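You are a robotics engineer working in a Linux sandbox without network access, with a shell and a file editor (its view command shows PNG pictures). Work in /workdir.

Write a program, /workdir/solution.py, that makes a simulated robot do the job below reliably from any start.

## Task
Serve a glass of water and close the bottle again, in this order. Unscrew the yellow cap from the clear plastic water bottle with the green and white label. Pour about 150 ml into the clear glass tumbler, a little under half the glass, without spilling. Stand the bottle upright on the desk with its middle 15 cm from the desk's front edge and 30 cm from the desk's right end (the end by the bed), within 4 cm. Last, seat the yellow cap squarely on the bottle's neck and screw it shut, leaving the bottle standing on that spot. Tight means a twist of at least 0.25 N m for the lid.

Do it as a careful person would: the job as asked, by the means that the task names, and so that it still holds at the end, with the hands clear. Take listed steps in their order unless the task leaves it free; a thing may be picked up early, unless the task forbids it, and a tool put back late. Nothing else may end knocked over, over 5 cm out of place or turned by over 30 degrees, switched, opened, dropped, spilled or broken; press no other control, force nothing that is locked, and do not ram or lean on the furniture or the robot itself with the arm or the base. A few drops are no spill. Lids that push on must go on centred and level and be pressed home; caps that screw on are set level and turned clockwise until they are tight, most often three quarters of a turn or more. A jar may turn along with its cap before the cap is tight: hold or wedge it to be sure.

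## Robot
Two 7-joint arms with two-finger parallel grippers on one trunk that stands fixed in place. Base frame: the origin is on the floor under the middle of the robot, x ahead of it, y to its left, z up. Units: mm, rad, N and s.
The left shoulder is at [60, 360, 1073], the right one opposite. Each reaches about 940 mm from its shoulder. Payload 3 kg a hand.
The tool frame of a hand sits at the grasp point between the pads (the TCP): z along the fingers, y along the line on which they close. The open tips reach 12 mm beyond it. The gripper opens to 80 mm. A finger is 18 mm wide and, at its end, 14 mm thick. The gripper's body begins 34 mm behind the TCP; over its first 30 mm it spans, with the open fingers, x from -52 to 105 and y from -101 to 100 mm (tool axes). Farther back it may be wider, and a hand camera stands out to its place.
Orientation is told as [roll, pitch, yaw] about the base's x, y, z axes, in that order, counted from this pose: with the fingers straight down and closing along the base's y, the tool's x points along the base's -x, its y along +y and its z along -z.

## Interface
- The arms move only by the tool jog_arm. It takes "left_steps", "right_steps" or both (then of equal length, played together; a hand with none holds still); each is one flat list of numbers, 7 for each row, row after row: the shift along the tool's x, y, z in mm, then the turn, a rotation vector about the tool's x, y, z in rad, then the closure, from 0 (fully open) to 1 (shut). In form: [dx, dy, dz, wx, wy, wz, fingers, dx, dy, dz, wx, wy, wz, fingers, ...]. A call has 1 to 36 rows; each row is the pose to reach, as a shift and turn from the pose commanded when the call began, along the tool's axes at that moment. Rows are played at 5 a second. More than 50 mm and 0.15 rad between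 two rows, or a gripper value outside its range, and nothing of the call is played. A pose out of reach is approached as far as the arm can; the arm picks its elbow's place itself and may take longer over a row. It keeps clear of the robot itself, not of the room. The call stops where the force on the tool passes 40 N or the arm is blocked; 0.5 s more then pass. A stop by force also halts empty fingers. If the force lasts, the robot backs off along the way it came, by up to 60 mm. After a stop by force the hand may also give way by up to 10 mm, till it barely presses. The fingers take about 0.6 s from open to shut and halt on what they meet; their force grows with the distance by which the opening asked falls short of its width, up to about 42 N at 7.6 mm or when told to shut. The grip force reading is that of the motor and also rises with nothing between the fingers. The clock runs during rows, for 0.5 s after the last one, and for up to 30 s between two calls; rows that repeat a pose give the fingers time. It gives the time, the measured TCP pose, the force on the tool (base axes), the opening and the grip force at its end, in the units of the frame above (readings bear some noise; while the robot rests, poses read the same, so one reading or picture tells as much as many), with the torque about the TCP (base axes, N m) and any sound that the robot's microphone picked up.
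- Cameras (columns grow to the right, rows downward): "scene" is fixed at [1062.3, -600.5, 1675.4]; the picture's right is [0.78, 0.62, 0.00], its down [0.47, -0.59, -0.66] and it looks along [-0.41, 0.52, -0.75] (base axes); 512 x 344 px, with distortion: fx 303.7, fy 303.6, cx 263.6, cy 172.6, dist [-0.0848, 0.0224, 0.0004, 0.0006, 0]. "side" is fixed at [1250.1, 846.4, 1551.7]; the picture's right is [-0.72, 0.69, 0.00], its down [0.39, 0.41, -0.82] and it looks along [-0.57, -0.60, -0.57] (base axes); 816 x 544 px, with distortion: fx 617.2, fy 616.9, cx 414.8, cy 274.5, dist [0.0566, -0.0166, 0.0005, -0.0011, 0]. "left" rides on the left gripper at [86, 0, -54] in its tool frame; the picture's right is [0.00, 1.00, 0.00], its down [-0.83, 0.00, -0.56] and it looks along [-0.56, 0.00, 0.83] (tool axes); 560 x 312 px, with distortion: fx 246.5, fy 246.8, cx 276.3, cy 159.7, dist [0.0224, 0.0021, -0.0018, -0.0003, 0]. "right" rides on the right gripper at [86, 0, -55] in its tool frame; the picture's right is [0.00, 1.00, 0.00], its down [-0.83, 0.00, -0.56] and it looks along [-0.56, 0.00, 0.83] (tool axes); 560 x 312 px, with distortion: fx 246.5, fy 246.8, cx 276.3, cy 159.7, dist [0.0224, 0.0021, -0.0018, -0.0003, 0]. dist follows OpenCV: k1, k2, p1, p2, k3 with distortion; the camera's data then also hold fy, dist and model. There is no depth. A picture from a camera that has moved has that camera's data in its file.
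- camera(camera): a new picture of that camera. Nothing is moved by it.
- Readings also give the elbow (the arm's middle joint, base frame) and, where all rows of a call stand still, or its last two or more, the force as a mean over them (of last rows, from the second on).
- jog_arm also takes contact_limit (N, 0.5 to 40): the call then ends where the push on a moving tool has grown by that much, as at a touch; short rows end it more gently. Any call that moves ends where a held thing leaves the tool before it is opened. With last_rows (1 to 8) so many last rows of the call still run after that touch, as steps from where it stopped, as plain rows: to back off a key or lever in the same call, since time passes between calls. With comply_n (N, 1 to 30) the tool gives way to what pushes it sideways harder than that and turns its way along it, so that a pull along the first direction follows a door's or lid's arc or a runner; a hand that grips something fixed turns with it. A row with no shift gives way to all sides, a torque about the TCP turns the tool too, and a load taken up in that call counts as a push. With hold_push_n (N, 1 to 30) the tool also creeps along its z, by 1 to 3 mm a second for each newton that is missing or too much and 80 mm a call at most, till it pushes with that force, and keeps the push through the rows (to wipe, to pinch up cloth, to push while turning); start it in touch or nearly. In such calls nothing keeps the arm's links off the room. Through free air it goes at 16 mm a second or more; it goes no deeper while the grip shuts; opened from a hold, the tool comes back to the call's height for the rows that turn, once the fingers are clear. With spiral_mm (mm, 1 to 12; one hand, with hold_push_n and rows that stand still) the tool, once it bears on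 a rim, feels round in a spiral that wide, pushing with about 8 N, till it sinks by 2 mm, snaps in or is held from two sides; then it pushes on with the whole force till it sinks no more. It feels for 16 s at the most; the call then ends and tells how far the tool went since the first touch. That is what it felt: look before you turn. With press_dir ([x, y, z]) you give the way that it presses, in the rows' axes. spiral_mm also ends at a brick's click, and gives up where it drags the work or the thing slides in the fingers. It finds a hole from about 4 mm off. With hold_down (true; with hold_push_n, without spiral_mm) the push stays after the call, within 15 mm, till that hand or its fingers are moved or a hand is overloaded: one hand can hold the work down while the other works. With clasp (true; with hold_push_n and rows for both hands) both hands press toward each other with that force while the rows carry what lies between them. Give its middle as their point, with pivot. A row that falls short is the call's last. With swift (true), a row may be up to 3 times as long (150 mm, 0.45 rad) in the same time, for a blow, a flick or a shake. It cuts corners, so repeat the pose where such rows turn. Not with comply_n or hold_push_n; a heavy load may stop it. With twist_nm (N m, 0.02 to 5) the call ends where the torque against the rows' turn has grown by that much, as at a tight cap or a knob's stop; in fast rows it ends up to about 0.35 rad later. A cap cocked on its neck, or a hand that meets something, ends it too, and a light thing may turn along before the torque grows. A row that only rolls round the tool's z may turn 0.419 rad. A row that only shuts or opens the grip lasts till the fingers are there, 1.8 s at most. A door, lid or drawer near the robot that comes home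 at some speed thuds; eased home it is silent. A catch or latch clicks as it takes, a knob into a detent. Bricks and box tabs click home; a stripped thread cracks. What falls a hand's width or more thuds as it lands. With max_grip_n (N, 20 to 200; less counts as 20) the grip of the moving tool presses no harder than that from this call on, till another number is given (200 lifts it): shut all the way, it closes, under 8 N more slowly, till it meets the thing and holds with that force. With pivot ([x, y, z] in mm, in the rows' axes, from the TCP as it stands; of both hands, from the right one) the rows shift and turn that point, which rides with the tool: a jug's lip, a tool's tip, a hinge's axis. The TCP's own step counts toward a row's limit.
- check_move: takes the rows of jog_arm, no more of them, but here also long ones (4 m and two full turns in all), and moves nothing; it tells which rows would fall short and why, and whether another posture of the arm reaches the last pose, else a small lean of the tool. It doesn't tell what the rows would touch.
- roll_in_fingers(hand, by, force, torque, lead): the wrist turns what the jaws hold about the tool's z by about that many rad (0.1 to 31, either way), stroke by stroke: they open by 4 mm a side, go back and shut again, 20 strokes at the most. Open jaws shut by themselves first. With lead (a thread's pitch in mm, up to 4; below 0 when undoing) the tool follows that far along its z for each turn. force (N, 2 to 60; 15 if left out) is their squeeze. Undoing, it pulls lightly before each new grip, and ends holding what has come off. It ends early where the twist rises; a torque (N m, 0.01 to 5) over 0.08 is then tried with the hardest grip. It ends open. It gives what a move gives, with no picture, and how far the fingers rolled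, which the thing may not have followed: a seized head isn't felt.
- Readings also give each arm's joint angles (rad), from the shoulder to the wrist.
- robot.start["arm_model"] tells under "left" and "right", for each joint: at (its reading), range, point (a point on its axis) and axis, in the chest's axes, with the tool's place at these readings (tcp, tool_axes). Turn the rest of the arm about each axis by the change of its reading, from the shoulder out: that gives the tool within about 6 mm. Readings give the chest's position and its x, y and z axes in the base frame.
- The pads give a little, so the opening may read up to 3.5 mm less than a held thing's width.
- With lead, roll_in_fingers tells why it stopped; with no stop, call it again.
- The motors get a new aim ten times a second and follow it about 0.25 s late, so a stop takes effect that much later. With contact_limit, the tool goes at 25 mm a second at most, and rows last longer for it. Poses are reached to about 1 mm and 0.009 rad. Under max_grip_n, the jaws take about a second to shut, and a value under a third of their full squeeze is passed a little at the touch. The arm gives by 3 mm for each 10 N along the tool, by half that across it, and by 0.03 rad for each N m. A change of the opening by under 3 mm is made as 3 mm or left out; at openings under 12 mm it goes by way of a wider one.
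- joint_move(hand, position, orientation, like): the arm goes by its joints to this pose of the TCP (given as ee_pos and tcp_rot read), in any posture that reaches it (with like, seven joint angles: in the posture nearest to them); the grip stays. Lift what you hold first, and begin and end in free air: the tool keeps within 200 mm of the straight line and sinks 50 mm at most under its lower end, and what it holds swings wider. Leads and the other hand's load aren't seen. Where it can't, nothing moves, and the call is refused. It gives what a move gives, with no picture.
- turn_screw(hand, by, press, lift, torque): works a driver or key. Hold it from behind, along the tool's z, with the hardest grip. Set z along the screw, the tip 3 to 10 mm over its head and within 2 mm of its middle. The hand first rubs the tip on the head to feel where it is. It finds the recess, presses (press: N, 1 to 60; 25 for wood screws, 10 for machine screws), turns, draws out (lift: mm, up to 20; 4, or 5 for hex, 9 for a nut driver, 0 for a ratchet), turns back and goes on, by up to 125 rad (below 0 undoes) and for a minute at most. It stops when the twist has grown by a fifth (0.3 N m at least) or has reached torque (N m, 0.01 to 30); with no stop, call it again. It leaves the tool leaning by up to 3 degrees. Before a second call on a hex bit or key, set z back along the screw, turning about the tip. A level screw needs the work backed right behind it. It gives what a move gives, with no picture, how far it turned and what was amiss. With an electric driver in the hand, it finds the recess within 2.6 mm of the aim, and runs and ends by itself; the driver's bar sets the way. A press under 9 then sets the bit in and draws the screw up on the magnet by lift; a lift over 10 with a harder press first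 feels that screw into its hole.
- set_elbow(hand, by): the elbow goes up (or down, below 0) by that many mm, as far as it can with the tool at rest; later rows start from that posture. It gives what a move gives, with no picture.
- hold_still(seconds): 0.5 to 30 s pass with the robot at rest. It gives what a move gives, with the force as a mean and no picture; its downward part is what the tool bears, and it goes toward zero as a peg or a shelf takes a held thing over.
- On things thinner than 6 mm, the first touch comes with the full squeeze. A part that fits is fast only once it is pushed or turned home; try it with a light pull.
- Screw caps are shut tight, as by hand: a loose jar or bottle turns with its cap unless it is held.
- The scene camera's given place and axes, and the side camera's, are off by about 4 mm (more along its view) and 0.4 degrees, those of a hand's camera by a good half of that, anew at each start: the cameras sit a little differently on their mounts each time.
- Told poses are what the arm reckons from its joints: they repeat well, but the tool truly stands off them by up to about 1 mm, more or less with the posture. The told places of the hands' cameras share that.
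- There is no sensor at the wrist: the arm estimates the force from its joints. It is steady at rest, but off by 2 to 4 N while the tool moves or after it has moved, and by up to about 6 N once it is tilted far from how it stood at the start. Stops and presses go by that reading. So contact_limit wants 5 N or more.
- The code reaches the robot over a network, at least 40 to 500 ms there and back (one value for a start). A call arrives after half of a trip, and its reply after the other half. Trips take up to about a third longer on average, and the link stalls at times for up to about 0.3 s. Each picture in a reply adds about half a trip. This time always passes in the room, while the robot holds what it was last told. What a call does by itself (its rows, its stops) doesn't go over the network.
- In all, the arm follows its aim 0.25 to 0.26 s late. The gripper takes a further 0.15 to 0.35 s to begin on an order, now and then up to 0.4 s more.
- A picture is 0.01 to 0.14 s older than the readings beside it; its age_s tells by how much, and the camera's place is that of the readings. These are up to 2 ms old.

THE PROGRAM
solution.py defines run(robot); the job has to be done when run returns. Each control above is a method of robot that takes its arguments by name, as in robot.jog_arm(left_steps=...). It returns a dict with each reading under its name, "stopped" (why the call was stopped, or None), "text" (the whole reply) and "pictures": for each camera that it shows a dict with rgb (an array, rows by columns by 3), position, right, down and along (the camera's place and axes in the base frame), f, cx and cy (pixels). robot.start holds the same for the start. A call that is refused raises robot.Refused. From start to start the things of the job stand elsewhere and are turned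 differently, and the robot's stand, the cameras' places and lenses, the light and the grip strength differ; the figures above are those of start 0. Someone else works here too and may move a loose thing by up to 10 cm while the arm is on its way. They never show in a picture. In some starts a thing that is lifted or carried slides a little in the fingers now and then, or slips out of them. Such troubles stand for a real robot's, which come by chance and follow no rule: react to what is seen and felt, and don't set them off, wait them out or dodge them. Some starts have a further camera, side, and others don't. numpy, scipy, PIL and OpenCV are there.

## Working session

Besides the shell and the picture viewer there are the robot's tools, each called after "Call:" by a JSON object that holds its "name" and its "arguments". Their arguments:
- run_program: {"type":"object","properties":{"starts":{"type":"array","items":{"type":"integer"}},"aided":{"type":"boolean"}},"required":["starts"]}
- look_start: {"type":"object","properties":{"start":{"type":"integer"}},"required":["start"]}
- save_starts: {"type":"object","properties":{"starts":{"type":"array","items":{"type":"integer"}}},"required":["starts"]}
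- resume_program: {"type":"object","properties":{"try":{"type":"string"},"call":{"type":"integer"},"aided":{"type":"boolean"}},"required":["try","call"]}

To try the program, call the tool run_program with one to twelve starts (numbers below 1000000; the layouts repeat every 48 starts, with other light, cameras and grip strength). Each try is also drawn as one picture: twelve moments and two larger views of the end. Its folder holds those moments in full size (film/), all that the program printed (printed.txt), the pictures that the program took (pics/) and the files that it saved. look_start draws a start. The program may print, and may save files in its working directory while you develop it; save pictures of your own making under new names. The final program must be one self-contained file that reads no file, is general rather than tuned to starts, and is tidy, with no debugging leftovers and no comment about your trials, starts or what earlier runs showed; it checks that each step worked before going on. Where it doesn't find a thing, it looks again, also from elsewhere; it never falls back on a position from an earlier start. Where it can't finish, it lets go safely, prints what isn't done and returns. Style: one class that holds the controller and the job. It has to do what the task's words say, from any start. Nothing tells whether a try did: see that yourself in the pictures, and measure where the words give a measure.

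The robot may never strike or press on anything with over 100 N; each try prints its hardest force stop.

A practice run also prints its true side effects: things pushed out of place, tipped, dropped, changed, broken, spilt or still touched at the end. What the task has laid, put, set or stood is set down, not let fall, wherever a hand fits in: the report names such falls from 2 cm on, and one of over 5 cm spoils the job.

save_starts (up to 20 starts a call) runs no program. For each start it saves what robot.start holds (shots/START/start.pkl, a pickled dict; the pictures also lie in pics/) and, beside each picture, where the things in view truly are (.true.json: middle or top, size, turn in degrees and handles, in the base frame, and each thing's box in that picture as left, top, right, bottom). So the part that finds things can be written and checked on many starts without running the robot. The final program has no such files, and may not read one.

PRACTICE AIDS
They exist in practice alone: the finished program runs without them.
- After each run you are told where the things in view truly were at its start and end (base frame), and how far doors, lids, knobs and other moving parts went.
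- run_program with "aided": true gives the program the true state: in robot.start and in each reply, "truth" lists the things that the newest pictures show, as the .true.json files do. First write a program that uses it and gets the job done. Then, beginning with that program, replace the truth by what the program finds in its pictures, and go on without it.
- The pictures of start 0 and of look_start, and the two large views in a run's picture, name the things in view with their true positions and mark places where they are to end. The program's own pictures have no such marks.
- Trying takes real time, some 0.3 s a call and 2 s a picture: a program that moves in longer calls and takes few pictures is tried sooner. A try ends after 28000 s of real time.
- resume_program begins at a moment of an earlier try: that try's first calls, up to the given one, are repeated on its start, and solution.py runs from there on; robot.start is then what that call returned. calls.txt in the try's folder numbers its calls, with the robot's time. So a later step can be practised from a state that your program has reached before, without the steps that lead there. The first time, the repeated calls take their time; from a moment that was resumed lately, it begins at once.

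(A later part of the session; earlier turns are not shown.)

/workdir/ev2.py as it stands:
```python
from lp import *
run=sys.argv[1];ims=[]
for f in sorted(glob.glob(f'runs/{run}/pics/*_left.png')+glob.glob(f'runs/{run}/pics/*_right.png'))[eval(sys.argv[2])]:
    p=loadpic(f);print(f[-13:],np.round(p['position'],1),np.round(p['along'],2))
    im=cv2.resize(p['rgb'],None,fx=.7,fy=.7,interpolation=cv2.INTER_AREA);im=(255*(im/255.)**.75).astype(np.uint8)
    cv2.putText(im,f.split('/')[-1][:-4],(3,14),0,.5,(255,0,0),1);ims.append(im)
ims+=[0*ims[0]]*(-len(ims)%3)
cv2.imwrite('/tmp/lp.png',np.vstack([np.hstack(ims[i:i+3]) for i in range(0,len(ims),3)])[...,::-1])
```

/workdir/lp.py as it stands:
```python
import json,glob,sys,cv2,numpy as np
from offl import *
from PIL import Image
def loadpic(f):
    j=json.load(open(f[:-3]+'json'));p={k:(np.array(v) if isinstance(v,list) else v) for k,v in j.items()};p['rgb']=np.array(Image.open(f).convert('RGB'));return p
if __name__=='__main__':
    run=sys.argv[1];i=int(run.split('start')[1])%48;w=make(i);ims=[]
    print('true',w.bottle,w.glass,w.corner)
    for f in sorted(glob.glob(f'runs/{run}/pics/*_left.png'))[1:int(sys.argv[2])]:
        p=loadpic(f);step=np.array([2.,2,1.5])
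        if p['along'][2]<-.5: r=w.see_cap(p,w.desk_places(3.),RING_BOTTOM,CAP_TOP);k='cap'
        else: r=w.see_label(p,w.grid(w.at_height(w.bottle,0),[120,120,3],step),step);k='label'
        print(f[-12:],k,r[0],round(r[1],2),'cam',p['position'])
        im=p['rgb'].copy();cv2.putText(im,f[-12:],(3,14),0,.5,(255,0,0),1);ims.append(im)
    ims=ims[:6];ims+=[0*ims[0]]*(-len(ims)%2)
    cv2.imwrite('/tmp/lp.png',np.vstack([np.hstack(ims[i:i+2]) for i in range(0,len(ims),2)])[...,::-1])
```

Call:
{"name": "resume_program", "arguments": {"try": "044_start211", "call": 126}}

```text
start 211: the program ran to its end; ended at 216 s after 2 calls; force stops 0; side effects: water is still touched; picture: runs/047_start211/film.png
truly, at the start (base frame, mm): water bottle middle [646.0, 126.0, 886.0], turned -100.0 degrees; tumbler middle [779.0, 30.0, 826.0], turned 76.0 degrees; front desk strip top [755.0, 185.0, 780.0], turned -90.0 degrees; lid middle [646.0, 126.0, 990.0], turned -100.0 degrees
truly, at the end (base frame, mm): water bottle middle [772.0, -186.0, 887.0], turned -109.0 degrees; tumbler middle [779.0, 30.0, 826.0], turned 76.0 degrees; front desk strip top [755.0, 185.0, 780.0], turned -90.0 degrees; lid middle [772.0, -188.0, 990.0], turned 9.0 degrees; pink rag middle [969.0, -367.0, 788.0], its own corners [[887.0, -301.0, 781.0], [935.0, -423.0, 781.0], [1046.0, -442.0, 785.0], [1047.0, -290.0, 781.0]], 46% lying open; lower blue folder cover middle [1074.0, -113.0, 796.0], turned to -0.0 degrees (shut 0.0, open 178.0); lower blue folder middle [1073.0, -113.0, 794.0], turned -86.0 degrees; upper blue folder cover middle [1089.0, -106.0, 801.0], turned to -0.0 degrees (shut 0.0, open 178.0); upper blue folder middle [1088.0, -106.0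, 799.0], turned -86.0 degrees; video lead middle [1057.0, 4.0, 784.0]; bottom paper sheet middle [1088.0, -37.0, 805.0], its own corners [[976.0, 53.0, 794.0], [989.0, -142.0, 795.0], [1200.0, -128.0, 816.0], [1186.0, 68.0, 815.0]], 100% lying open; top paper sheet middle [1089.0, -36.0, 806.0], its own corners [[974.0, 51.0, 794.0], [994.0, -144.0, 796.0], [1204.0, -122.0, 817.0], [1183.0, 73.0, 815.0]], 100% lying open; middle paper sheet middle [1090.0, -35.0, 806.0], its own corners [[972.0, 48.0, 794.0], [998.0, -146.0, 797.0], [1207.0, -117.0, 817.0], [1181.0, 77.0, 815.0]], 100% lying open; yellow folder middle [1120.0, -103.0, 805.0], turned -84.0 degrees; yellow folder cover middle [1121.0, -103.0, 807.0], turned to -0.0 degrees (shut 0.0, open 178.0); keyboard cord middle [1138.0, -230.0, 789.0]
truly, parts that move: number pad zero key slides from 0 (shut) to 3 (open) mm: -0 at the start, -0 to -0 on the way, -0 at the end; right key slides from 0 (shut) to 3 (open) mm: -0 at the start, -0 to -0 on the way, -0 at the end; down key slides from 0 (shut) to 3 (open) mm: -0 at the start, -0 to -0 on the way, -0 at the end; number pad enter key slides from 0 (shut) to 3 (open) mm: -0 at the start, -0 to -0 on the way, -0 at the end; number pad one key slides from 0 (shut) to 3 (open) mm: -0 at the start, -0 to -0 on the way, -0 at the end; number pad two key slides from 0 (shut) to 3 (open) mm: -0 at the start, -0 to -0 on the way, -0 at the end; number pad three key slides from 0 (shut) to 3 (open) mm: -0 at the start, -0 to -0 on the way, -0 at the end; up key slides from 0 (shut) to 3 (open) mm: -0 at the start, -0 to -0 on the way, -0 at the end
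t: 183.2 | left_ee_pos: [765.5, -174.1, 919.1] | left_tcp_rot: [-0.022, -1.435, -1.101] | left_contact_force: [3.5, -0.3, -0.4] | left_wrist_torque: [-0.42, -0.1, -0.55] | left_grip_width: 55.4 | left_finger_force: 17.6 | right_ee_pos: [772.7, -185.1, 1006.6] | right_tcp_rot: [0.002, 0.0, 0.452] | right_contact_force: [-1.2, 1.1, -0.3] | right_wrist_torque: [0.14, -0.17, 0.08] | right_grip_width: 30.7 | right_finger_force: 26.1 | right joints allow a turn about the tool's z of: [2.443, -3.665] | stopped in row 8 (right hand): the force on the tool changed by as much as was asked; the commanded pose now lies on the row's line, as far along as the tool got
t: 188.4 | left_ee_pos: [765.4, -174.0, 918.9] | left_tcp_rot: [-0.033, -1.435, -1.089] | left_contact_force: [1.9, -1.0, -2.5] | left_mean force: [3.43, -0.65, -1.55] | left_wrist_torque: [-0.47, -0.01, -0.68] | left_grip_width: 55.4 | left_finger_force: 18.2 | right_ee_pos: [771.6, -187.4, 1000.3] | right_tcp_rot: [-0.002, -0.003, 0.452] | right_contact_force: [-1.1, 1.3, -0.5] | right_mean force: [-1.36, 1.1, 4.34] | right_wrist_torque: [-0.12, -0.35, 0.06] | right_grip_width: 30.7 | right_finger_force: 26.0 | right joints allow a turn about the tool's z of: [2.443, -3.665] | the right tool went since the first touch: [-1.3, -2.4, -6.3] | stopped in row 1 (right hand): it sank and bears again, or is held from two sides; the commanded pose is now the measured one
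t: 216.0 | left_ee_pos: [765.7, -174.0, 918.7] | left_tcp_rot: [-0.021, -1.434, -1.103] | left_contact_force: [1.6, -0.5, -2.0] | left_mean force: [1.66, -0.58, -2.29] | left_wrist_torque: [-0.42, -0.12, -0.51] | left_grip_width: 55.4 | left_finger_force: 18.4 | right_ee_pos: [772.1, -187.1, 996.9] | right_tcp_rot: [0.011, 0.005, -0.316] | right_contact_force: [0.0, -1.1, -1.3] | right_mean force: [0.2, -0.81, -1.23] | right_wrist_torque: [0.19, -0.01, 0.08] | right_grip_width: 47.6 | right_finger_force: 0.0 | fingers rolled: 4.503 | strokes: 4 | stopped: the twist at the wrist rose to the torque asked for
```

```bash
cd /workdir && cp final_v4.py solution.py
```

```text
(no output)
```

```bash
cd /workdir && cmp solution.py final_v4.py && echo same && ls runs | sed 's/.*start//' | sort -n | uniq | tr '\n' ' '
```

```text
same
0 1 2 3 4 5 6 7 8 9 10 11 12 13 14 15 16 17 18 19 20 21 22 23 24 25 26 27 28 29 30 31 32 33 34 35 36 37 38 39 40 41 42 43 44 45 46 47 48 49 50 51 56 63 69 85 86 87 88 92 93 94 96 97 98 99 104 106 115 133 134 138 140 142 145 148 149 150 151 153 155 156 157 158 160 161 162 164 166 168 169 171 173 176 180 182 190 191 192 195 196 198 200 203 204 206 211 216 234 
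```

Call:
{"name": "run_program", "arguments": {"starts": [193,194,197,199,202,207,209,213,228,229,230,236]}}

```text
start 193: the program ran to its end; ended at 259 s after 159 calls; force stops 0; side effects: none; picture: runs/048_start193/film.png
truly, at the start (base frame, mm): water bottle middle [833.0, 457.0, 886.0], turned -2.0 degrees; tumbler middle [650.0, -120.0, 826.0], turned -91.0 degrees; front desk strip top [755.0, 185.0, 780.0], turned -90.0 degrees; lid middle [833.0, 457.0, 990.0], turned -2.0 degrees
truly, at the end (base frame, mm): water bottle middle [771.0, -179.0, 886.0], turned -49.0 degrees; tumbler middle [650.0, -120.0, 826.0], turned -91.0 degrees; front desk strip top [755.0, 185.0, 780.0], turned -90.0 degrees; lid middle [771.0, -179.0, 990.0], turned 9.0 degrees
truly, parts that move: lower blue folder cover turns from 0 (shut) to 178 (open) degrees: -0 at the start, -0 to -0 on the way, -0 at the end; socket one switch turns from -11 (shut) to 11 (open) degrees: -11 at the start, -11 to -11 on the way, -11 at the end; socket two switch turns from -11 (shut) to 11 (open) degrees: -11 at the start, -11 to -11 on the way, -11 at the end; socket three switch turns from -11 (shut) to 11 (open) degrees: -11 at the start, -11 to -11 on the way, -11 at the end; socket four switch turns from -11 (shut) to 11 (open) degrees: -11 at the start, -11 to -11 on the way, -11 at the end; right key slides from 0 (shut) to 3 (open) mm: -0 at the start, -0 to -0 on the way, -0 at the end; down key slides from 0 (shut) to 3 (open) mm: -0 at the start, -0 to -0 on the way, -0 at the end; left key slides from 0 (shut) to 3 (open) mm: -0 at the start, -0 to -0 on the way, -0 at the end

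start 194: the program ran to its end; ended at 306 s after 192 calls; force stops 0; side effects: none; picture: runs/048_start194/film.png
truly, at the start (base frame, mm): water bottle middle [656.0, 274.0, 886.0], turned 113.0 degrees; tumbler middle [811.0, 20.0, 826.0], turned -140.0 degrees; front desk strip top [755.0, 185.0, 780.0], turned -90.0 degrees; lid middle [656.0, 274.0, 990.0], turned 113.0 degrees
truly, at the end (base frame, mm): water bottle middle [768.0, -177.0, 886.0], turned 100.0 degrees; tumbler middle [811.0, 20.0, 826.0], turned -140.0 degrees; front desk strip top [755.0, 185.0, 780.0], turned -90.0 degrees; lid middle [768.0, -177.0, 990.0], turned -117.0 degrees
truly, parts that move: lower blue folder cover turns from 0 (shut) to 178 (open) degrees: -0 at the start, -0 to -0 on the way, -0 at the end; upper blue folder cover turns from 0 (shut) to 178 (open) degrees: -0 at the start, -0 to -0 on the way, -0 at the end; yellow folder cover turns from 0 (shut) to 178 (open) degrees: -0 at the start, -0 to -0 on the way, -0 at the end; number pad zero key slides from 0 (shut) to 3 (open) mm: -0 at the start, -0 to -0 on the way, -0 at the end; number pad enter key slides from 0 (shut) to 3 (open) mm: -0 at the start, -0 to -0 on the way, -0 at the end

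start 197: the program ran to its end; ended at 266 s after 158 calls; force stops 0; side effects: none; picture: runs/048_start197/film.png
truly, at the start (base frame, mm): water bottle middle [687.0, 218.0, 886.0], turned -107.0 degrees; tumbler middle [720.0, -20.0, 826.0], turned -111.0 degrees; front desk strip top [755.0, 185.0, 780.0], turned -90.0 degrees; lid middle [687.0, 218.0, 990.0], turned -107.0 degrees
truly, at the end (base frame, mm): water bottle middle [764.0, -185.0, 886.0], turned -125.0 degrees; tumbler middle [720.0, -20.0, 826.0], turned -111.0 degrees; front desk strip top [755.0, 185.0, 780.0], turned -90.0 degrees; lid middle [764.0, -185.0, 990.0], turned -76.0 degrees
truly, parts that move: lower blue folder cover turns from 0 (shut) to 178 (open) degrees: -0 at the start, -0 to -0 on the way, -0 at the end; upper blue folder cover turns from 0 (shut) to 178 (open) degrees: -0 at the start, -0 to -0 on the way, -0 at the end; yellow folder cover turns from 0 (shut) to 178 (open) degrees: -0 at the start, -0 to -0 on the way, -0 at the end; number pad zero key slides from 0 (shut) to 3 (open) mm: -0 at the start, -0 to -0 on the way, -0 at the end; right key slides from 0 (shut) to 3 (open) mm: -0 at the start, -0 to -0 on the way, -0 at the end; number pad dot key slides from 0 (shut) to 3 (open) mm: -0 at the start, -0 to -0 on the way, -0 at the end; down key slides from 0 (shut) to 3 (open) mm: -0 at the start, -0 to -0 on the way, -0 at the end; number pad enter key slides from 0 (shut) to 3 (open) mm: -0 at the start, -0 to -0 on the way, -0 at the end

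start 199: the program ran to its end; ended at 219 s after 93 calls; force stops 0; side effects: none; picture: runs/048_start199/film.png
truly, at the start (base frame, mm): water bottle middle [730.0, 542.0, 886.0], turned 162.0 degrees; tumbler middle [665.0, 246.0, 826.0], turned -50.0 degrees; front desk strip top [705.0, 235.0, 780.0], turned -90.0 degrees; lid middle [730.0, 542.0, 990.0], turned 162.0 degrees
truly, at the end (base frame, mm): water bottle middle [679.0, 84.0, 886.0], turned 175.0 degrees; tumbler middle [665.0, 246.0, 826.0], turned -50.0 degrees; front desk strip top [705.0, 235.0, 780.0], turned -90.0 degrees; lid middle [669.0, 186.0, 786.0], turned 7.0 degrees; pink rag middle [919.0, -317.0, 788.0], its own corners [[837.0, -251.0, 781.0], [885.0, -373.0, 781.0], [996.0, -392.0, 785.0], [997.0, -240.0, 781.0]], 46% lying open
truly, parts that move: socket one switch turns from -11 (shut) to 11 (open) degrees: -11 at the start, -11 to -11 on the way, -11 at the end; socket two switch turns from -11 (shut) to 11 (open) degrees: -11 at the start, -11 to -11 on the way, -11 at the end; socket three switch turns from -11 (shut) to 11 (open) degrees: -11 at the start, -11 to -11 on the way, -11 at the end; socket four switch turns from -11 (shut) to 11 (open) degrees: -11 at the start, -11 to -11 on the way, -11 at the end; lower blue folder cover turns from 0 (shut) to 178 (open) degrees: -0 at the start, -0 to -0 on the way, -0 at the end; upper blue folder cover turns from 0 (shut) to 178 (open) degrees: -0 at the start, -0 to -0 on the way, -0 at the end
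Trouble: the controller broke the call off; the robot may have moved.
Trouble: the bottle is not to be seen.
Trouble: the bottle is not to be seen.
Not done: unscrewing the cap, pouring the water, standing the bottle on its spot, screwing the cap shut.

start 202: the program ran to its end; ended at 236 s after 150 calls; force stops 0; side effects: none; picture: runs/048_start202/film.png
truly, at the start (base frame, mm): water bottle middle [833.0, 30.0, 886.0], turned 178.0 degrees; tumbler middle [727.0, -17.0, 826.0], turned 49.0 degrees; front desk strip top [755.0, 135.0, 780.0], turned -90.0 degrees; lid middle [833.0, 30.0, 990.0], turned 178.0 degrees
truly, at the end (base frame, mm): water bottle middle [764.0, -221.0, 886.0], turned 164.0 degrees; tumbler middle [727.0, -17.0, 826.0], turned 49.0 degrees; front desk strip top [755.0, 135.0, 780.0], turned -90.0 degrees; lid middle [764.0, -221.0, 990.0], turned -135.0 degrees
truly, parts that move: lower blue folder cover turns from 0 (shut) to 178 (open) degrees: -0 at the start, -0 to -0 on the way, -0 at the end; upper blue folder cover turns from 0 (shut) to 178 (open) degrees: -0 at the start, -0 to -0 on the way, -0 at the end; yellow folder cover turns from 0 (shut) to 178 (open) degrees: -0 at the start, -0 to -0 on the way, -0 at the end; number pad zero key slides from 0 (shut) to 3 (open) mm: -0 at the start, -0 to -0 on the way, -0 at the end; right key slides from 0 (shut) to 3 (open) mm: -0 at the start, -0 to -0 on the way, -0 at the end; down key slides from 0 (shut) to 3 (open) mm: -0 at the start, -0 to -0 on the way, -0 at the end; left key slides from 0 (shut) to 3 (open) mm: -0 at the start, -0 to -0 on the way, -0 at the end; right ctrl key slides from 0 (shut) to 3 (open) mm: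 -0 at the start, -0 to -0 on the way, -0 at the end

start 207: the program ran to its end; ended at 277 s after 154 calls; force stops 0; side effects: none; picture: runs/048_start207/film.png
truly, at the start (base frame, mm): water bottle middle [735.0, 271.0, 886.0], turned -59.0 degrees; tumbler middle [890.0, 247.0, 826.0], turned -75.0 degrees; front desk strip top [805.0, 235.0, 780.0], turned -90.0 degrees; lid middle [735.0, 271.0, 990.0], turned -59.0 degrees
truly, at the end (base frame, mm): water bottle middle [798.0, -134.0, 886.0], turned -76.0 degrees; tumbler middle [890.0, 247.0, 826.0], turned -75.0 degrees; front desk strip top [805.0, 235.0, 780.0], turned -90.0 degrees; lid middle [798.0, -134.0, 990.0], turned -18.0 degrees
truly, parts that move: lower blue folder cover turns from 0 (shut) to 178 (open) degrees: -0 at the start, -0 to -0 on the way, -0 at the end; upper blue folder cover turns from 0 (shut) to 178 (open) degrees: -0 at the start, -0 to -0 on the way, -0 at the end; number pad zero key slides from 0 (shut) to 3 (open) mm: -0 at the start, -0 to -0 on the way, -0 at the end; right key slides from 0 (shut) to 3 (open) mm: -0 at the start, -0 to -0 on the way, -0 at the end; number pad dot key slides from 0 (shut) to 3 (open) mm: -0 at the start, -0 to -0 on the way, -0 at the end; down key slides from 0 (shut) to 3 (open) mm: -0 at the start, -0 to -0 on the way, -0 at the end; left key slides from 0 (shut) to 3 (open) mm: -0 at the start, -0 to -0 on the way, -0 at the end; right ctrl key slides from 0 (shut) to 3 (open) mm: -0 at the start, -0 to -0 on the way, -0 at the end

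start 209: the program ran to its end; ended at 261 s after 153 calls; force stops 0; side effects: none; picture: runs/048_start209/film.png
truly, at the start (base frame, mm): water bottle middle [786.0, 481.0, 886.0], turned -90.0 degrees; tumbler middle [869.0, -32.0, 826.0], turned -12.0 degrees; front desk strip top [755.0, 135.0, 780.0], turned -90.0 degrees; lid middle [786.0, 481.0, 990.0], turned -90.0 degrees
truly, at the end (base frame, mm): water bottle middle [765.0, -221.0, 886.0], turned -141.0 degrees; tumbler middle [869.0, -32.0, 826.0], turned -12.0 degrees; front desk strip top [755.0, 135.0, 780.0], turned -90.0 degrees; lid middle [765.0, -221.0, 990.0], turned -29.0 degrees
truly, parts that move: lower blue folder cover turns from 0 (shut) to 178 (open) degrees: -0 at the start, -0 to -0 on the way, -0 at the end; upper blue folder cover turns from 0 (shut) to 178 (open) degrees: -0 at the start, -0 to -0 on the way, -0 at the end; socket one switch turns from -11 (shut) to 11 (open) degrees: -11 at the start, -11 to -11 on the way, -11 at the end; socket two switch turns from -11 (shut) to 11 (open) degrees: -11 at the start, -11 to -11 on the way, -11 at the end; socket three switch turns from -11 (shut) to 11 (open) degrees: -11 at the start, -11 to -11 on the way, -11 at the end; right key slides from 0 (shut) to 3 (open) mm: -0 at the start, -0 to -0 on the way, -0 at the end; down key slides from 0 (shut) to 3 (open) mm: -0 at the start, -0 to -0 on the way, -0 at the end; left key slides from 0 (shut) to 3 (open) mm: -0 at the start, -0 to -0 on the way, -0 at the end

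start 213: the program ran to its end; ended at 245 s after 155 calls; force stops 0; side effects: none; picture: runs/048_start213/film.png
truly, at the start (base frame, mm): water bottle middle [732.0, 210.0, 886.0], turned -20.0 degrees; tumbler middle [858.0, 205.0, 826.0], turned 41.0 degrees; front desk strip top [805.0, 235.0, 780.0], turned -90.0 degrees; lid middle [732.0, 210.0, 990.0], turned -20.0 degrees
truly, at the end (base frame, mm): water bottle middle [800.0, -125.0, 886.0], turned -45.0 degrees; tumbler middle [858.0, 205.0, 826.0], turned 41.0 degrees; front desk strip top [805.0, 235.0, 780.0], turned -90.0 degrees; lid middle [800.0, -125.0, 990.0], turned 10.0 degrees
truly, parts that move: lower blue folder cover turns from 0 (shut) to 178 (open) degrees: -0 at the start, -0 to -0 on the way, -0 at the end; upper blue folder cover turns from 0 (shut) to 178 (open) degrees: -0 at the start, -0 to -0 on the way, -0 at the end; number pad zero key slides from 0 (shut) to 3 (open) mm: -0 at the start, -0 to -0 on the way, -0 at the end; number pad dot key slides from 0 (shut) to 3 (open) mm: -0 at the start, -0 to -0 on the way, -0 at the end; right key slides from 0 (shut) to 3 (open) mm: -0 at the start, -0 to -0 on the way, -0 at the end; down key slides from 0 (shut) to 3 (open) mm: -0 at the start, -0 to -0 on the way, -0 at the end; left key slides from 0 (shut) to 3 (open) mm: -0 at the start, -0 to -0 on the way, -0 at the end; number pad enter key slides from 0 (shut) to 3 (open) mm: -0 at the start, -0 to -0 on the way, -0 at the end

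start 228: the program ran to its end; ended at 243 s after 145 calls; force stops 0; side effects: none; picture: runs/048_start228/film.png
truly, at the start (base frame, mm): water bottle middle [814.0, 46.0, 886.0], turned -76.0 degrees; tumbler middle [703.0, 118.0, 826.0], turned 135.0 degrees; front desk strip top [755.0, 185.0, 780.0], turned -90.0 degrees; lid middle [814.0, 46.0, 990.0], turned -76.0 degrees
truly, at the end (base frame, mm): water bottle middle [771.0, -184.0, 886.0], turned -80.0 degrees; tumbler middle [703.0, 118.0, 826.0], turned 135.0 degrees; front desk strip top [755.0, 185.0, 780.0], turned -90.0 degrees; lid middle [771.0, -184.0, 990.0], turned -77.0 degrees
truly, parts that move: lower blue folder cover turns from 0 (shut) to 178 (open) degrees: -0 at the start, -0 to -0 on the way, -0 at the end; upper blue folder cover turns from 0 (shut) to 178 (open) degrees: -0 at the start, -0 to -0 on the way, -0 at the end; yellow folder cover turns from 0 (shut) to 178 (open) degrees: -0 at the start, -0 to -0 on the way, -0 at the end; number pad zero key slides from 0 (shut) to 3 (open) mm: -0 at the start, -0 to -0 on the way, -0 at the end

start 229: the program ran to its end; ended at 281 s after 157 calls; force stops 0; side effects: none; picture: runs/048_start229/film.png
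truly, at the start (base frame, mm): water bottle middle [827.0, 361.0, 886.0], turned 46.0 degrees; tumbler middle [697.0, 284.0, 826.0], turned -94.0 degrees; front desk strip top [755.0, 235.0, 780.0], turned -90.0 degrees; lid middle [827.0, 361.0, 990.0], turned 46.0 degrees
truly, at the end (base frame, mm): water bottle middle [770.0, -134.0, 886.0], turned 14.0 degrees; tumbler middle [697.0, 284.0, 826.0], turned -94.0 degrees; front desk strip top [755.0, 235.0, 780.0], turned -90.0 degrees; lid middle [770.0, -134.0, 990.0], turned 91.0 degrees
truly, parts that move: socket one switch turns from -11 (shut) to 11 (open) degrees: -11 at the start, -11 to -11 on the way, -11 at the end; socket two switch turns from -11 (shut) to 11 (open) degrees: -11 at the start, -11 to -11 on the way, -11 at the end; lower blue folder cover turns from 0 (shut) to 178 (open) degrees: -0 at the start, -0 to -0 on the way, -0 at the end; number pad zero key slides from 0 (shut) to 3 (open) mm: -0 at the start, -0 to -0 on the way, -0 at the end; right key slides from 0 (shut) to 3 (open) mm: -0 at the start, -0 to -0 on the way, -0 at the end; down key slides from 0 (shut) to 3 (open) mm: -0 at the start, -0 to -0 on the way, -0 at the end; left key slides from 0 (shut) to 3 (open) mm: -0 at the start, -0 to -0 on the way, -0 at the end; number pad enter key slides from 0 (shut) to 3 (open) mm: -0 at the start, -0 to -0 on the way, -0 at the end

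start 230: the program ran to its end; ended at 398 s after 214 calls; force stops 0; side effects: none; picture: runs/048_start230/film.png
truly, at the start (base frame, mm): water bottle middle [840.0, 221.0, 886.0], turned 2.0 degrees; tumbler middle [694.0, -287.0, 826.0], turned 106.0 degrees; front desk strip top [755.0, 185.0, 780.0], turned -90.0 degrees; lid middle [840.0, 221.0, 990.0], turned 2.0 degrees
truly, at the end (base frame, mm): water bottle middle [771.0, -180.0, 886.0], turned -20.0 degrees; tumbler middle [694.0, -287.0, 826.0], turned 106.0 degrees; front desk strip top [755.0, 185.0, 780.0], turned -90.0 degrees; lid middle [771.0, -180.0, 990.0], turned -26.0 degrees
truly, parts that move: lower blue folder cover turns from 0 (shut) to 178 (open) degrees: -0 at the start, -0 to -0 on the way, -0 at the end; upper blue folder cover turns from 0 (shut) to 178 (open) degrees: -0 at the start, -0 to -0 on the way, -0 at the end; left key slides from 0 (shut) to 3 (open) mm: -0 at the start, -0 to -0 on the way, -0 at the end; down key slides from 0 (shut) to 3 (open) mm: -0 at the start, -0 to -0 on the way, -0 at the end; right key slides from 0 (shut) to 3 (open) mm: -0 at the start, -0 to -0 on the way, -0 at the end; number pad zero key slides from 0 (shut) to 3 (open) mm: -0 at the start, -0 to -0 on the way, -0 at the end; number pad dot key slides from 0 (shut) to 3 (open) mm: -0 at the start, -0 to -0 on the way, -0 at the end; up key slides from 0 (shut) to 3 (open) mm: -0 at the start, -0 to -0 on the way, -0 at the end

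start 236: the program ran to its end; ended at 367 s after 207 calls; force stops 0; side effects: none; picture: runs/048_start236/film.png
truly, at the start (base frame, mm): water bottle middle [715.0, 403.0, 886.0], turned -85.0 degrees; tumbler middle [820.0, 321.0, 826.0], turned 26.0 degrees; front desk strip top [805.0, 185.0, 780.0], turned -90.0 degrees; lid middle [715.0, 403.0, 990.0], turned -85.0 degrees
truly, at the end (base frame, mm): water bottle middle [813.0, -171.0, 886.0], turned -108.0 degrees; tumbler middle [820.0, 321.0, 826.0], turned 26.0 degrees; front desk strip top [805.0, 185.0, 780.0], turned -90.0 degrees; lid middle [813.0, -171.0, 990.0], turned -31.0 degrees
truly, parts that move: socket one switch turns from -11 (shut) to 11 (open) degrees: -11 at the start, -11 to -11 on the way, -11 at the end; socket two switch turns from -11 (shut) to 11 (open) degrees: -11 at the start, -11 to -11 on the way, -11 at the end; lower blue folder cover turns from 0 (shut) to 178 (open) degrees: -0 at the start, -0 to -0 on the way, -0 at the end; right key slides from 0 (shut) to 3 (open) mm: -0 at the start, -0 to -0 on the way, -0 at the end; upper blue folder cover turns from 0 (shut) to 178 (open) degrees: -0 at the start, -0 to -0 on the way, -0 at the end; yellow folder cover turns from 0 (shut) to 178 (open) degrees: -0 at the start, -0 to -0 on the way, -0 at the end
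```

```bash
cd /workdir; cmp solution.py final_v4.py && echo same; awk '{printf "%s %s %s | ", $1,$2,$4} NR%6==0{print ""}' runs/048_start199/calls.txt; echo; grep -v "jog_arm$\|camera$" runs/048_start199/calls.txt; ls runs/048_start199/pics | grep png | tr '\n' ' '; python3 ev2.py 048_start199 "slice(10,31)"; grep -rl "broke the call" runs/*/printed.txt runs/*/log.txt
```

```text
same
1 1.6 jog_arm | 2 1.7 camera | 3 4.6 jog_arm | 4 4.7 camera | 5 6.8 jog_arm | 6 6.9 camera | 
7 10.0 jog_arm | 8 16.4 jog_arm | 9 19.5 jog_arm | 10 19.6 camera | 11 25.3 jog_arm | 12 25.4 camera | 
13 29.9 jog_arm | 14 32.0 joint_move | 15 36.3 jog_arm | 16 36.4 camera | 17 40.2 joint_move | 18 42.2 jog_arm | 
19 42.3 camera | 20 45.5 jog_arm | 21 45.6 camera | 22 47.4 jog_arm | 23 47.5 camera | 24 48.7 jog_arm | 
25 51.8 jog_arm | 26 51.9 camera | 27 54.2 jog_arm | 28 54.3 camera | 29 56.1 jog_arm | 30 57.3 jog_arm | 
31 58.5 jog_arm | 32 60.2 jog_arm | 33 61.4 jog_arm | 34 62.5 jog_arm | 35 63.8 jog_arm | 36 64.9 jog_arm | 
37 66.1 jog_arm | 38 67.3 jog_arm | 39 68.5 jog_arm | 40 69.7 jog_arm | 41 70.9 jog_arm | 42 72.1 jog_arm | 
43 73.2 jog_arm | 44 74.4 jog_arm | 45 75.6 jog_arm | 46 76.8 jog_arm | 47 78.0 jog_arm | 48 79.2 jog_arm | 
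49 79.3 camera | 50 81.7 jog_arm | 51 83.5 jog_arm | 52 83.6 camera | 53 87.1 jog_arm | 54 87.2 camera | 
55 88.8 jog_arm | 56 90.2 jog_arm | 57 147.3 jog_arm | 58 151.3 jog_arm | 59 152.5 jog_arm | 60 157.1 jog_arm | 
61 160.7 joint_move | 62 162.7 jog_arm | 63 162.8 camera | 64 165.4 jog_arm | 65 165.5 camera | 66 167.9 jog_arm | 
67 168.0 camera | 68 170.8 jog_arm | 69 170.9 camera | 70 174.5 jog_arm | 71 174.6 camera | 72 179.0 jog_arm | 
73 179.1 camera | 74 182.3 jog_arm | 75 182.4 camera | 76 188.7 jog_arm | 77 190.8 joint_move | 78 192.8 jog_arm | 
79 192.8 camera | 80 195.6 jog_arm | 81 195.7 camera | 82 198.1 jog_arm | 83 198.2 camera | 84 200.9 jog_arm | 
85 201.0 camera | 86 204.6 jog_arm | 87 204.7 camera | 88 209.0 jog_arm | 89 209.1 camera | 90 212.3 jog_arm | 
91 212.4 camera | 92 219.3 jog_arm | 
14 32.0 s joint_move
17 40.2 s joint_move
61 160.7 s joint_move
77 190.8 s joint_move
000_left.png 000_right.png 000_scene.png 000_side.png 002_right.png 004_right.png 007_left.png 012_left.png 015_left.png 020_right.png 024_left.png 027_left.png 029_left.png 033_left.png 035_right.png 060_left.png 064_right.png 067_right.png 079_right.png 082_right.png 084_left.png 086_left.png 089_left.png 091_left.png 093_left.png 098_right.png 100_right.png 102_left.png 105_left.png 107_left.png 109_left.png 112_left.png /029_left.png [650.5 562.7 835.8] [ 0.86 -0.26  0.44]
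/033_left.png [665.5 560.1 835.2] [ 0.85 -0.27  0.44]
035_right.png [ 661.6  -89.  1193.5] [ 0.    0.73 -0.68]
/060_left.png [637.9 141.7 855.4] [ 0.5  -0.74  0.44]
064_right.png [ 720.3   11.6 1084.4] [-0.28  0.49 -0.83]
067_right.png [ 606.7   37.2 1084.5] [ 0.47  0.31 -0.82]
079_right.png [ 565.5 -119.8 1214.4] [ 0.56 -0.01 -0.83]
082_right.png [ 755.3 -165.2 1183.3] [ 0.09 -0.56 -0.83]
/084_left.png [ 562.5  269.3 1245.3] [ 0.56  0.   -0.83]
/086_left.png [ 575.3  436.8 1243.7] [ 0.56  0.   -0.83]
/089_left.png [ 635.2  263.3 1224.6] [ 0.35  0.44 -0.83]
/091_left.png [ 610.6  189.7 1225.3] [ 0.39 -0.4  -0.83]
/093_left.png [ 473.2  198.8 1233.5] [ 0.57 -0.   -0.82]
098_right.png [ 564.6 -119.6 1215.8] [ 0.56  0.   -0.83]
100_right.png [ 755.5 -165.5 1184.8] [ 0.1  -0.55 -0.83]
/102_left.png [ 562.9  270.  1246.2] [ 0.56 -0.01 -0.83]
/105_left.png [ 574.1  438.3 1245.2] [ 0.56 -0.   -0.83]
/107_left.png [ 636.3  263.4 1225.6] [ 0.35  0.44 -0.83]
/109_left.png [ 610.1  190.4 1224.1] [ 0.39 -0.4  -0.83]
/112_left.png [ 473.8  198.9 1234.8] [ 0.56 -0.   -0.83]
runs/048_start199/printed.txt
```

View /workdir/runs/048_start199/film.png

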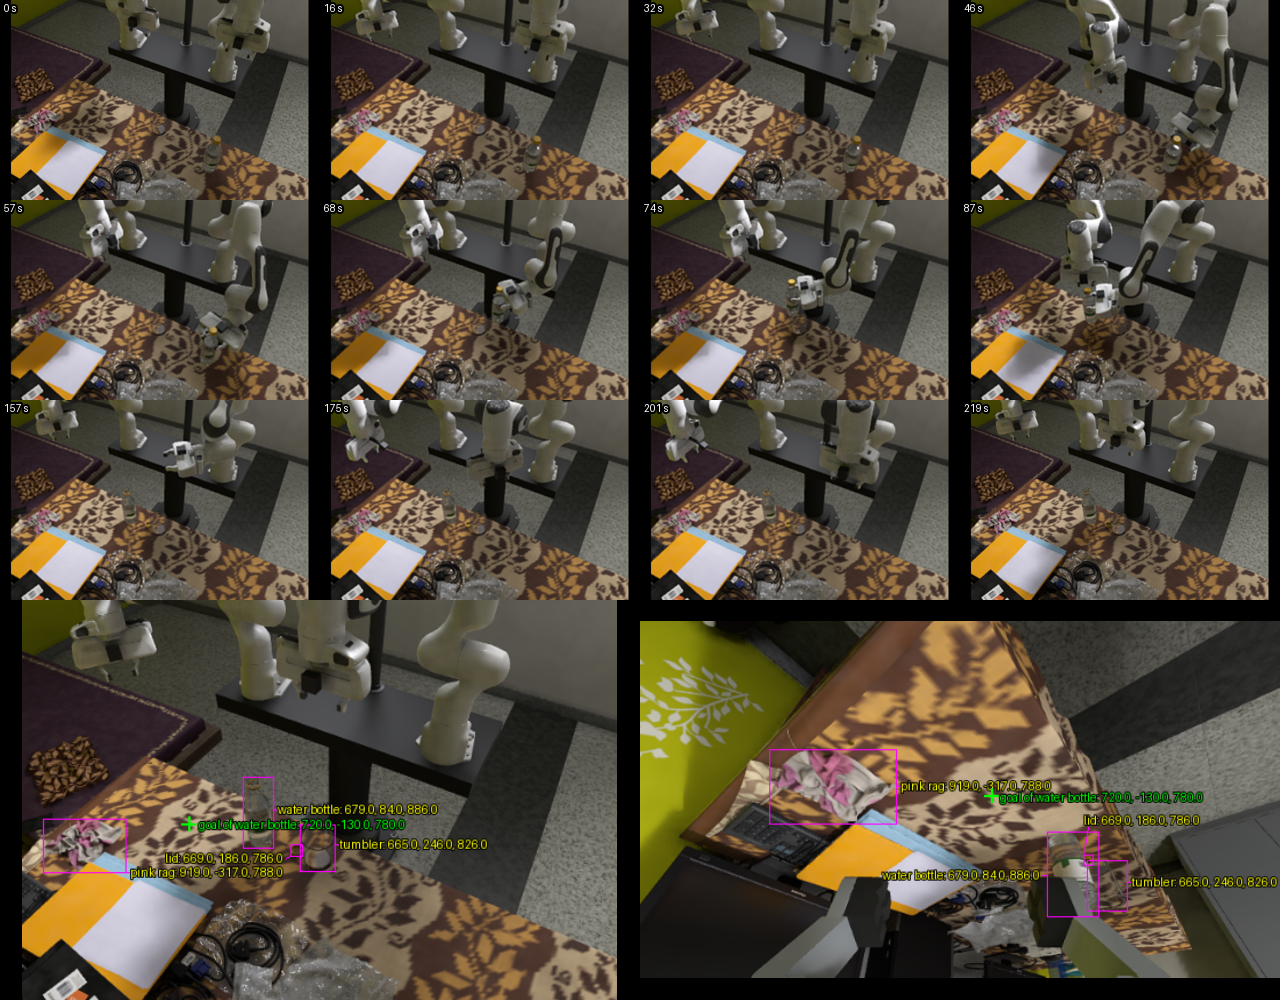

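View /tmp/lp.png

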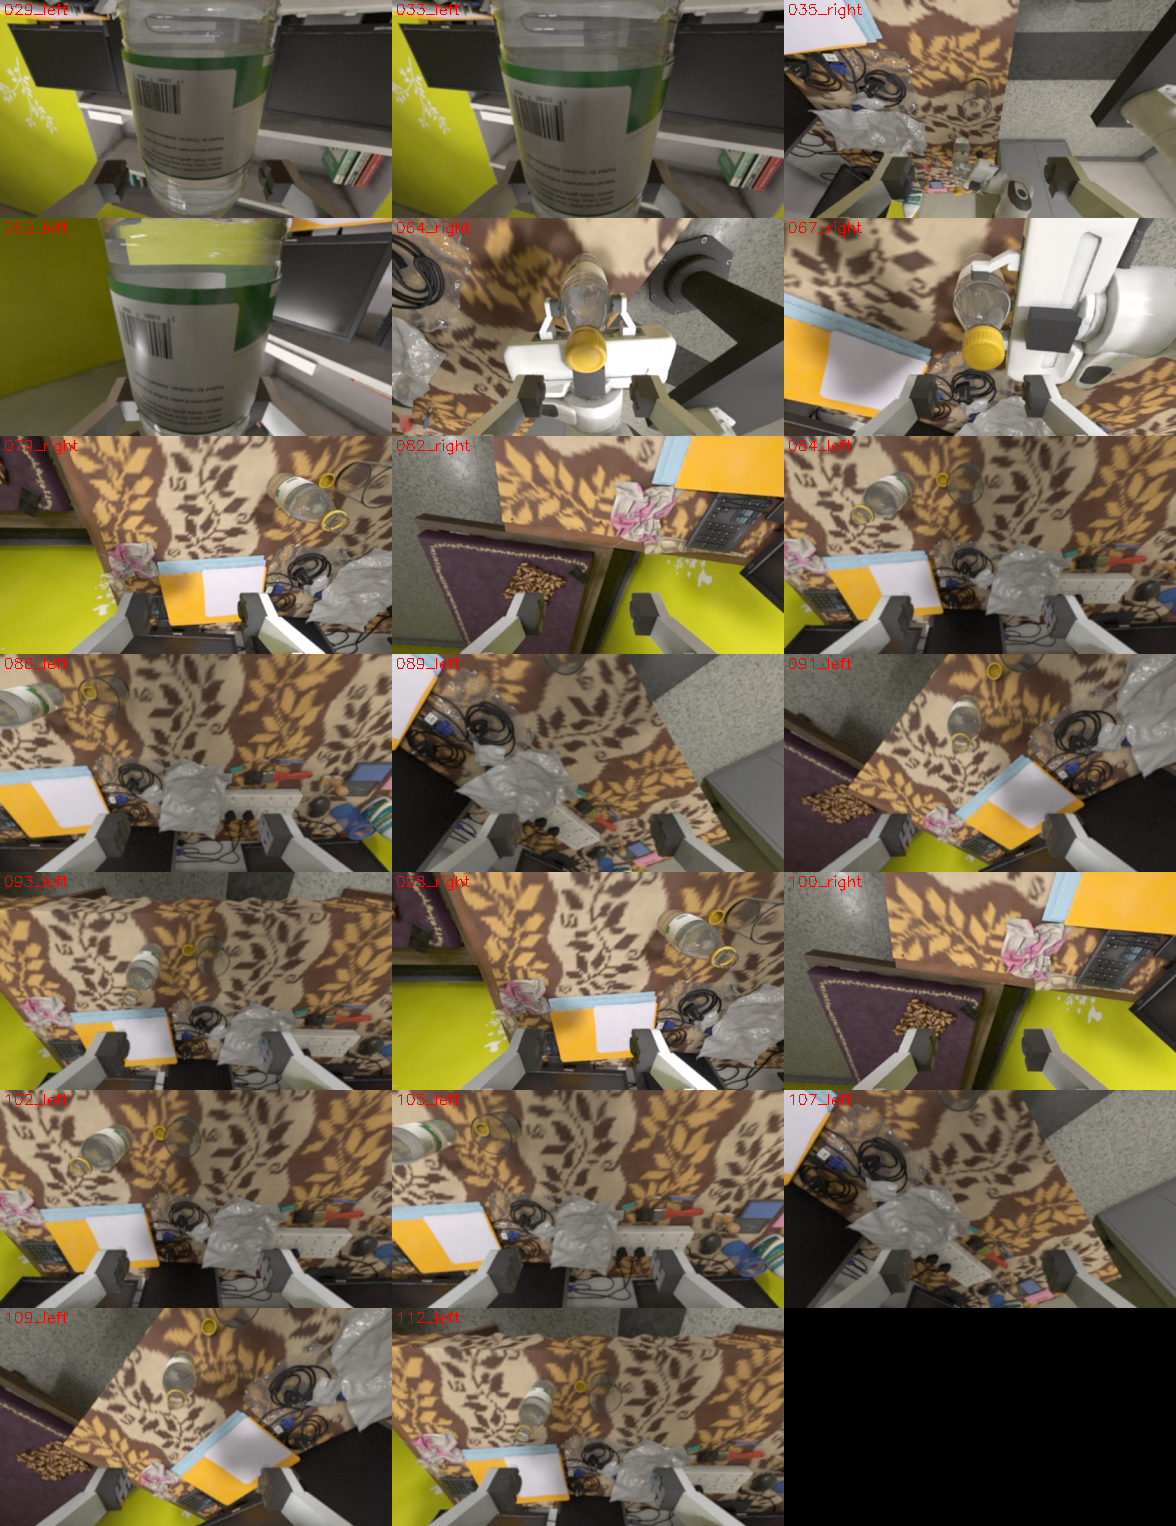

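Call:
{"name": "resume_program", "arguments": {"try": "048_start199", "call": 56, "aided": true}}

```text
start 199: the program ran to its end; ended at 150 s after 3 calls; force stops 0; side effects: water is still touched; picture: runs/049_start199/film.png
truly, at the start (base frame, mm): water bottle middle [730.0, 542.0, 886.0], turned 162.0 degrees; tumbler middle [665.0, 246.0, 826.0], turned -50.0 degrees; front desk strip top [705.0, 235.0, 780.0], turned -90.0 degrees; lid middle [730.0, 542.0, 990.0], turned 162.0 degrees
truly, at the end (base frame, mm): water bottle middle [681.0, 81.0, 887.0], turned -180.0 degrees; tumbler middle [665.0, 246.0, 826.0], turned -50.0 degrees; front desk strip top [705.0, 235.0, 780.0], turned -90.0 degrees; lid middle [677.0, 83.0, 994.0], turned 122.0 degrees; near power lead middle [936.0, 253.0, 786.0]; crumpled plastic bag middle [946.0, 238.0, 784.0], its own corners [[859.0, 340.0, 787.0], [869.0, 152.0, 780.0], [1030.0, 134.0, 781.0], [1028.0, 333.0, 780.0]], 80% lying open; near lead plug middle [959.0, 233.0, 800.0], turned 35.0 degrees; video lead middle [1007.0, 54.0, 784.0]; bottom paper sheet middle [1038.0, 13.0, 805.0], its own corners [[926.0, 103.0, 794.0], [939.0, -92.0, 795.0], [1150.0, -78.0, 816.0], [1136.0, 118.0, 815.0]], 100% lying open; top paper sheet middle [1039.0, 14.0, 806.0], its own corners [[924.0, 101.0, 794.0], [944.0, -94.0, 796.0], [1154.0, -72.0, 817.0], [1133.0, 123.0, 815.0]], 100% lying open; middle paper sheet middle [1040.0, 15.0, 806.0], its own corners [[922.0, 98.0, 794.0], [948.0, -96.0, 797.0], [1158.0, -67.0, 817.0], [1131.0, 127.0, 815.0]], 100% lying open; near video lead plug middle [1037.0, 181.0, 788.0], turned 172.0 degrees; near lead connector middle [1004.0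, 268.0, 789.0], turned -174.0 degrees; lower blue folder cover middle [1024.0, -63.0, 796.0], turned to -0.0 degrees (shut 0.0, open 178.0); lower blue folder middle [1023.0, -63.0, 794.0], turned -86.0 degrees; upper blue folder middle [1038.0, -56.0, 799.0], turned -86.0 degrees
truly, parts that move: socket one switch turns from -11 (shut) to 11 (open) degrees: -11 at the start, -11 to -11 on the way, -11 at the end; socket two switch turns from -11 (shut) to 11 (open) degrees: -11 at the start, -11 to -11 on the way, -11 at the end; socket three switch turns from -11 (shut) to 11 (open) degrees: -11 at the start, -11 to -11 on the way, -11 at the end; socket four switch turns from -11 (shut) to 11 (open) degrees: -11 at the start, -11 to -11 on the way, -11 at the end; lower blue folder cover turns from 0 (shut) to 178 (open) degrees: -0 at the start, -0 to -0 on the way, -0 at the end; upper blue folder cover turns from 0 (shut) to 178 (open) degrees: -0 at the start, -0 to -0 on the way, -0 at the end
ngles: [0.653, 0.787, -0.042, 1.091, 0.03, 1.26, 0.016] | right joints allow a turn about the tool's z of: [2.269, -3.84]
{'name': 'water bottle', 'centre': [677.0, 88.0, 887.0], 'size': [64.0, 64.0, 213.0], 'yaw': 124.0, 'tilt': 0, 'foot_top_z': [780.0, 993.0]}
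{'name': 'lid', 'centre': [677.0, 88.0, 990.0], 'size': [32.0, 32.0, 13.0], 'yaw': 124.0, 'tilt': 0, 'foot_top_z': [983.0, 997.0]}
t: 148.5 | left_ee_pos: [675.1, 87.1, 912.9] | left_tcp_rot: [-0.047, -1.426, -0.934] | left_contact_force: [-2.9, -2.4, 1.5] | left_mean force: [-2.81, -1.38, 1.62] | left_wrist_torque: [-0.21, 0.36, 0.42] | left_grip_width: 57.1 | left_finger_force: 21.9 | right_ee_pos: [679.5, 83.7, 997.8] | right_tcp_rot: [-0.002, 0.009, 2.173] | right_contact_force: [-0.3, -0.4, -1.0] | right_mean force: [-0.29, -0.93, -1.34] | right_wrist_torque: [-0.02, -0.03, 0.01] | right_grip_width: 48.2 | right_finger_force: 0.1 | right_joint angles: [0.452, 0.806, 0.286, 1.073, -0.223, 1.286, -1.457] | fingers rolled: -6.754 | strokes: 6 | stopped: it turns too hard, or the strokes slip, at about 0.77 N m
{'name': 'water bottle', 'centre': [681.0, 81.0, 887.0], 'size': [64.0, 64.0, 213.0], 'yaw': -180.0, 'tilt': 2, 'foot_top_z': [779.0, 996.0]}
{'name': 'lid', 'centre': [677.0, 83.0, 994.0], 'size': [32.0, 32.0, 13.0], 'yaw': 122.0, 'tilt': 2, 'foot_top_z': [986.0, 1001.0]}
taken
{'name': 'water bottle', 'centre': [681.0, 81.0, 887.0], 'size': [64.0, 64.0, 213.0], 'yaw': -180.0, 'tilt': 2, 'foot_top_z': [779.0, 996.0]}
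{'name': 'lid', 'centre': [677.0, 83.0, 994.0], 'size': [32.0, 32.0, 13.0], 'yaw': 122.0, 'tilt': 2, 'foot_top_z': [986.0, 1001.0]}
t: 149.7 | left_ee_pos: [675.2, 87.1, 912.9] | left_tcp_rot: [-0.045, -1.426, -0.938] | left_contact_force: [-2.9, -2.2, 1.5] | left_mean force: [-2.83, -2.38, 1.39] | left_wrist_torque: [-0.21, 0.37, 0.42] | left_grip_width: 57.1 | left_finger_force: 21.8 | right_ee_pos: [679.5, 83.7, 997.8] | right_tcp_rot: [-0.002, 0.009, 2.173] | right_contact_force: [-0.3, -0.3, -1.1] | right_mean force: [-0.24, -0.29, -1.0] | right_wrist_torque: [-0.03, -0.03, 0.01] | right_grip_width: 48.2 | right_finger_force: 0.1 | right_joint angles: [0.452, 0.806, 0.286, 1.073, -0.223, 1.286, -1.457]
{'name': 'water bottle', 'centre': [681.0, 81.0, 887.0], 'size': [64.0, 64.0, 213.0], 'yaw': -180.0, 'tilt': 2, 'foot_top_z': [779.0, 996.0]}
{'name': 'lid', 'centre': [677.0, 83.0, 994.0], 'size': [32.0, 32.0, 13.0], 'yaw': 122.0, 'tilt': 2, 'foot_top_z': [986.0, 1001.0]}
```

```bash
cd /workdir && cp final_v4.py solution.py; for d in runs/0{29,30,44,48}_*; do awk -v d=$d '/roll_in/{printf "%s %.0f ", (n++?"":d), $2-t} {t=$2} END{print ""}' $d/calls.txt; done
```

```text
runs/029_start145 24  38 
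runs/029_start148 25  30 
runs/029_start149 25  36 
runs/029_start150 25  28 
runs/029_start151 24  28 
runs/029_start153 25  37 
runs/029_start155 24  38 
runs/029_start156 25  28 
runs/029_start157 24  36 
runs/029_start158 25  28 
runs/029_start160 24  37 
runs/029_start161 25  29 
runs/030_start162 24  39 
runs/030_start164 25  28 
runs/030_start166 25  28 

runs/030_start169 24  28 
runs/030_start171 24  38 
runs/030_start173 24  28 
runs/030_start176 25  39 
runs/030_start180 27  29 
runs/030_start182 24  36 
runs/030_start190 41  47 
runs/030_start191 25  38 
runs/044_start168 24  28 
runs/044_start192 24  38 
runs/044_start195 24  29 
runs/044_start196 24  36 
runs/044_start198 25  28 
runs/044_start200 25  28 
runs/044_start203 24  28 
runs/044_start204 25  28 
runs/044_start206 24  28 
runs/044_start211 24  39 
runs/044_start216 25  28 
runs/044_start234 24  37 
runs/048_start193 24  28 
runs/048_start194 42  28 
runs/048_start197 25  38 

runs/048_start202 24  36 
runs/048_start207 24  28 
runs/048_start209 24  29 
runs/048_start213 24  28 
runs/048_start228 24  28 
runs/048_start229 24  28 
runs/048_start230 25  46 
runs/048_start236 39  37 
```

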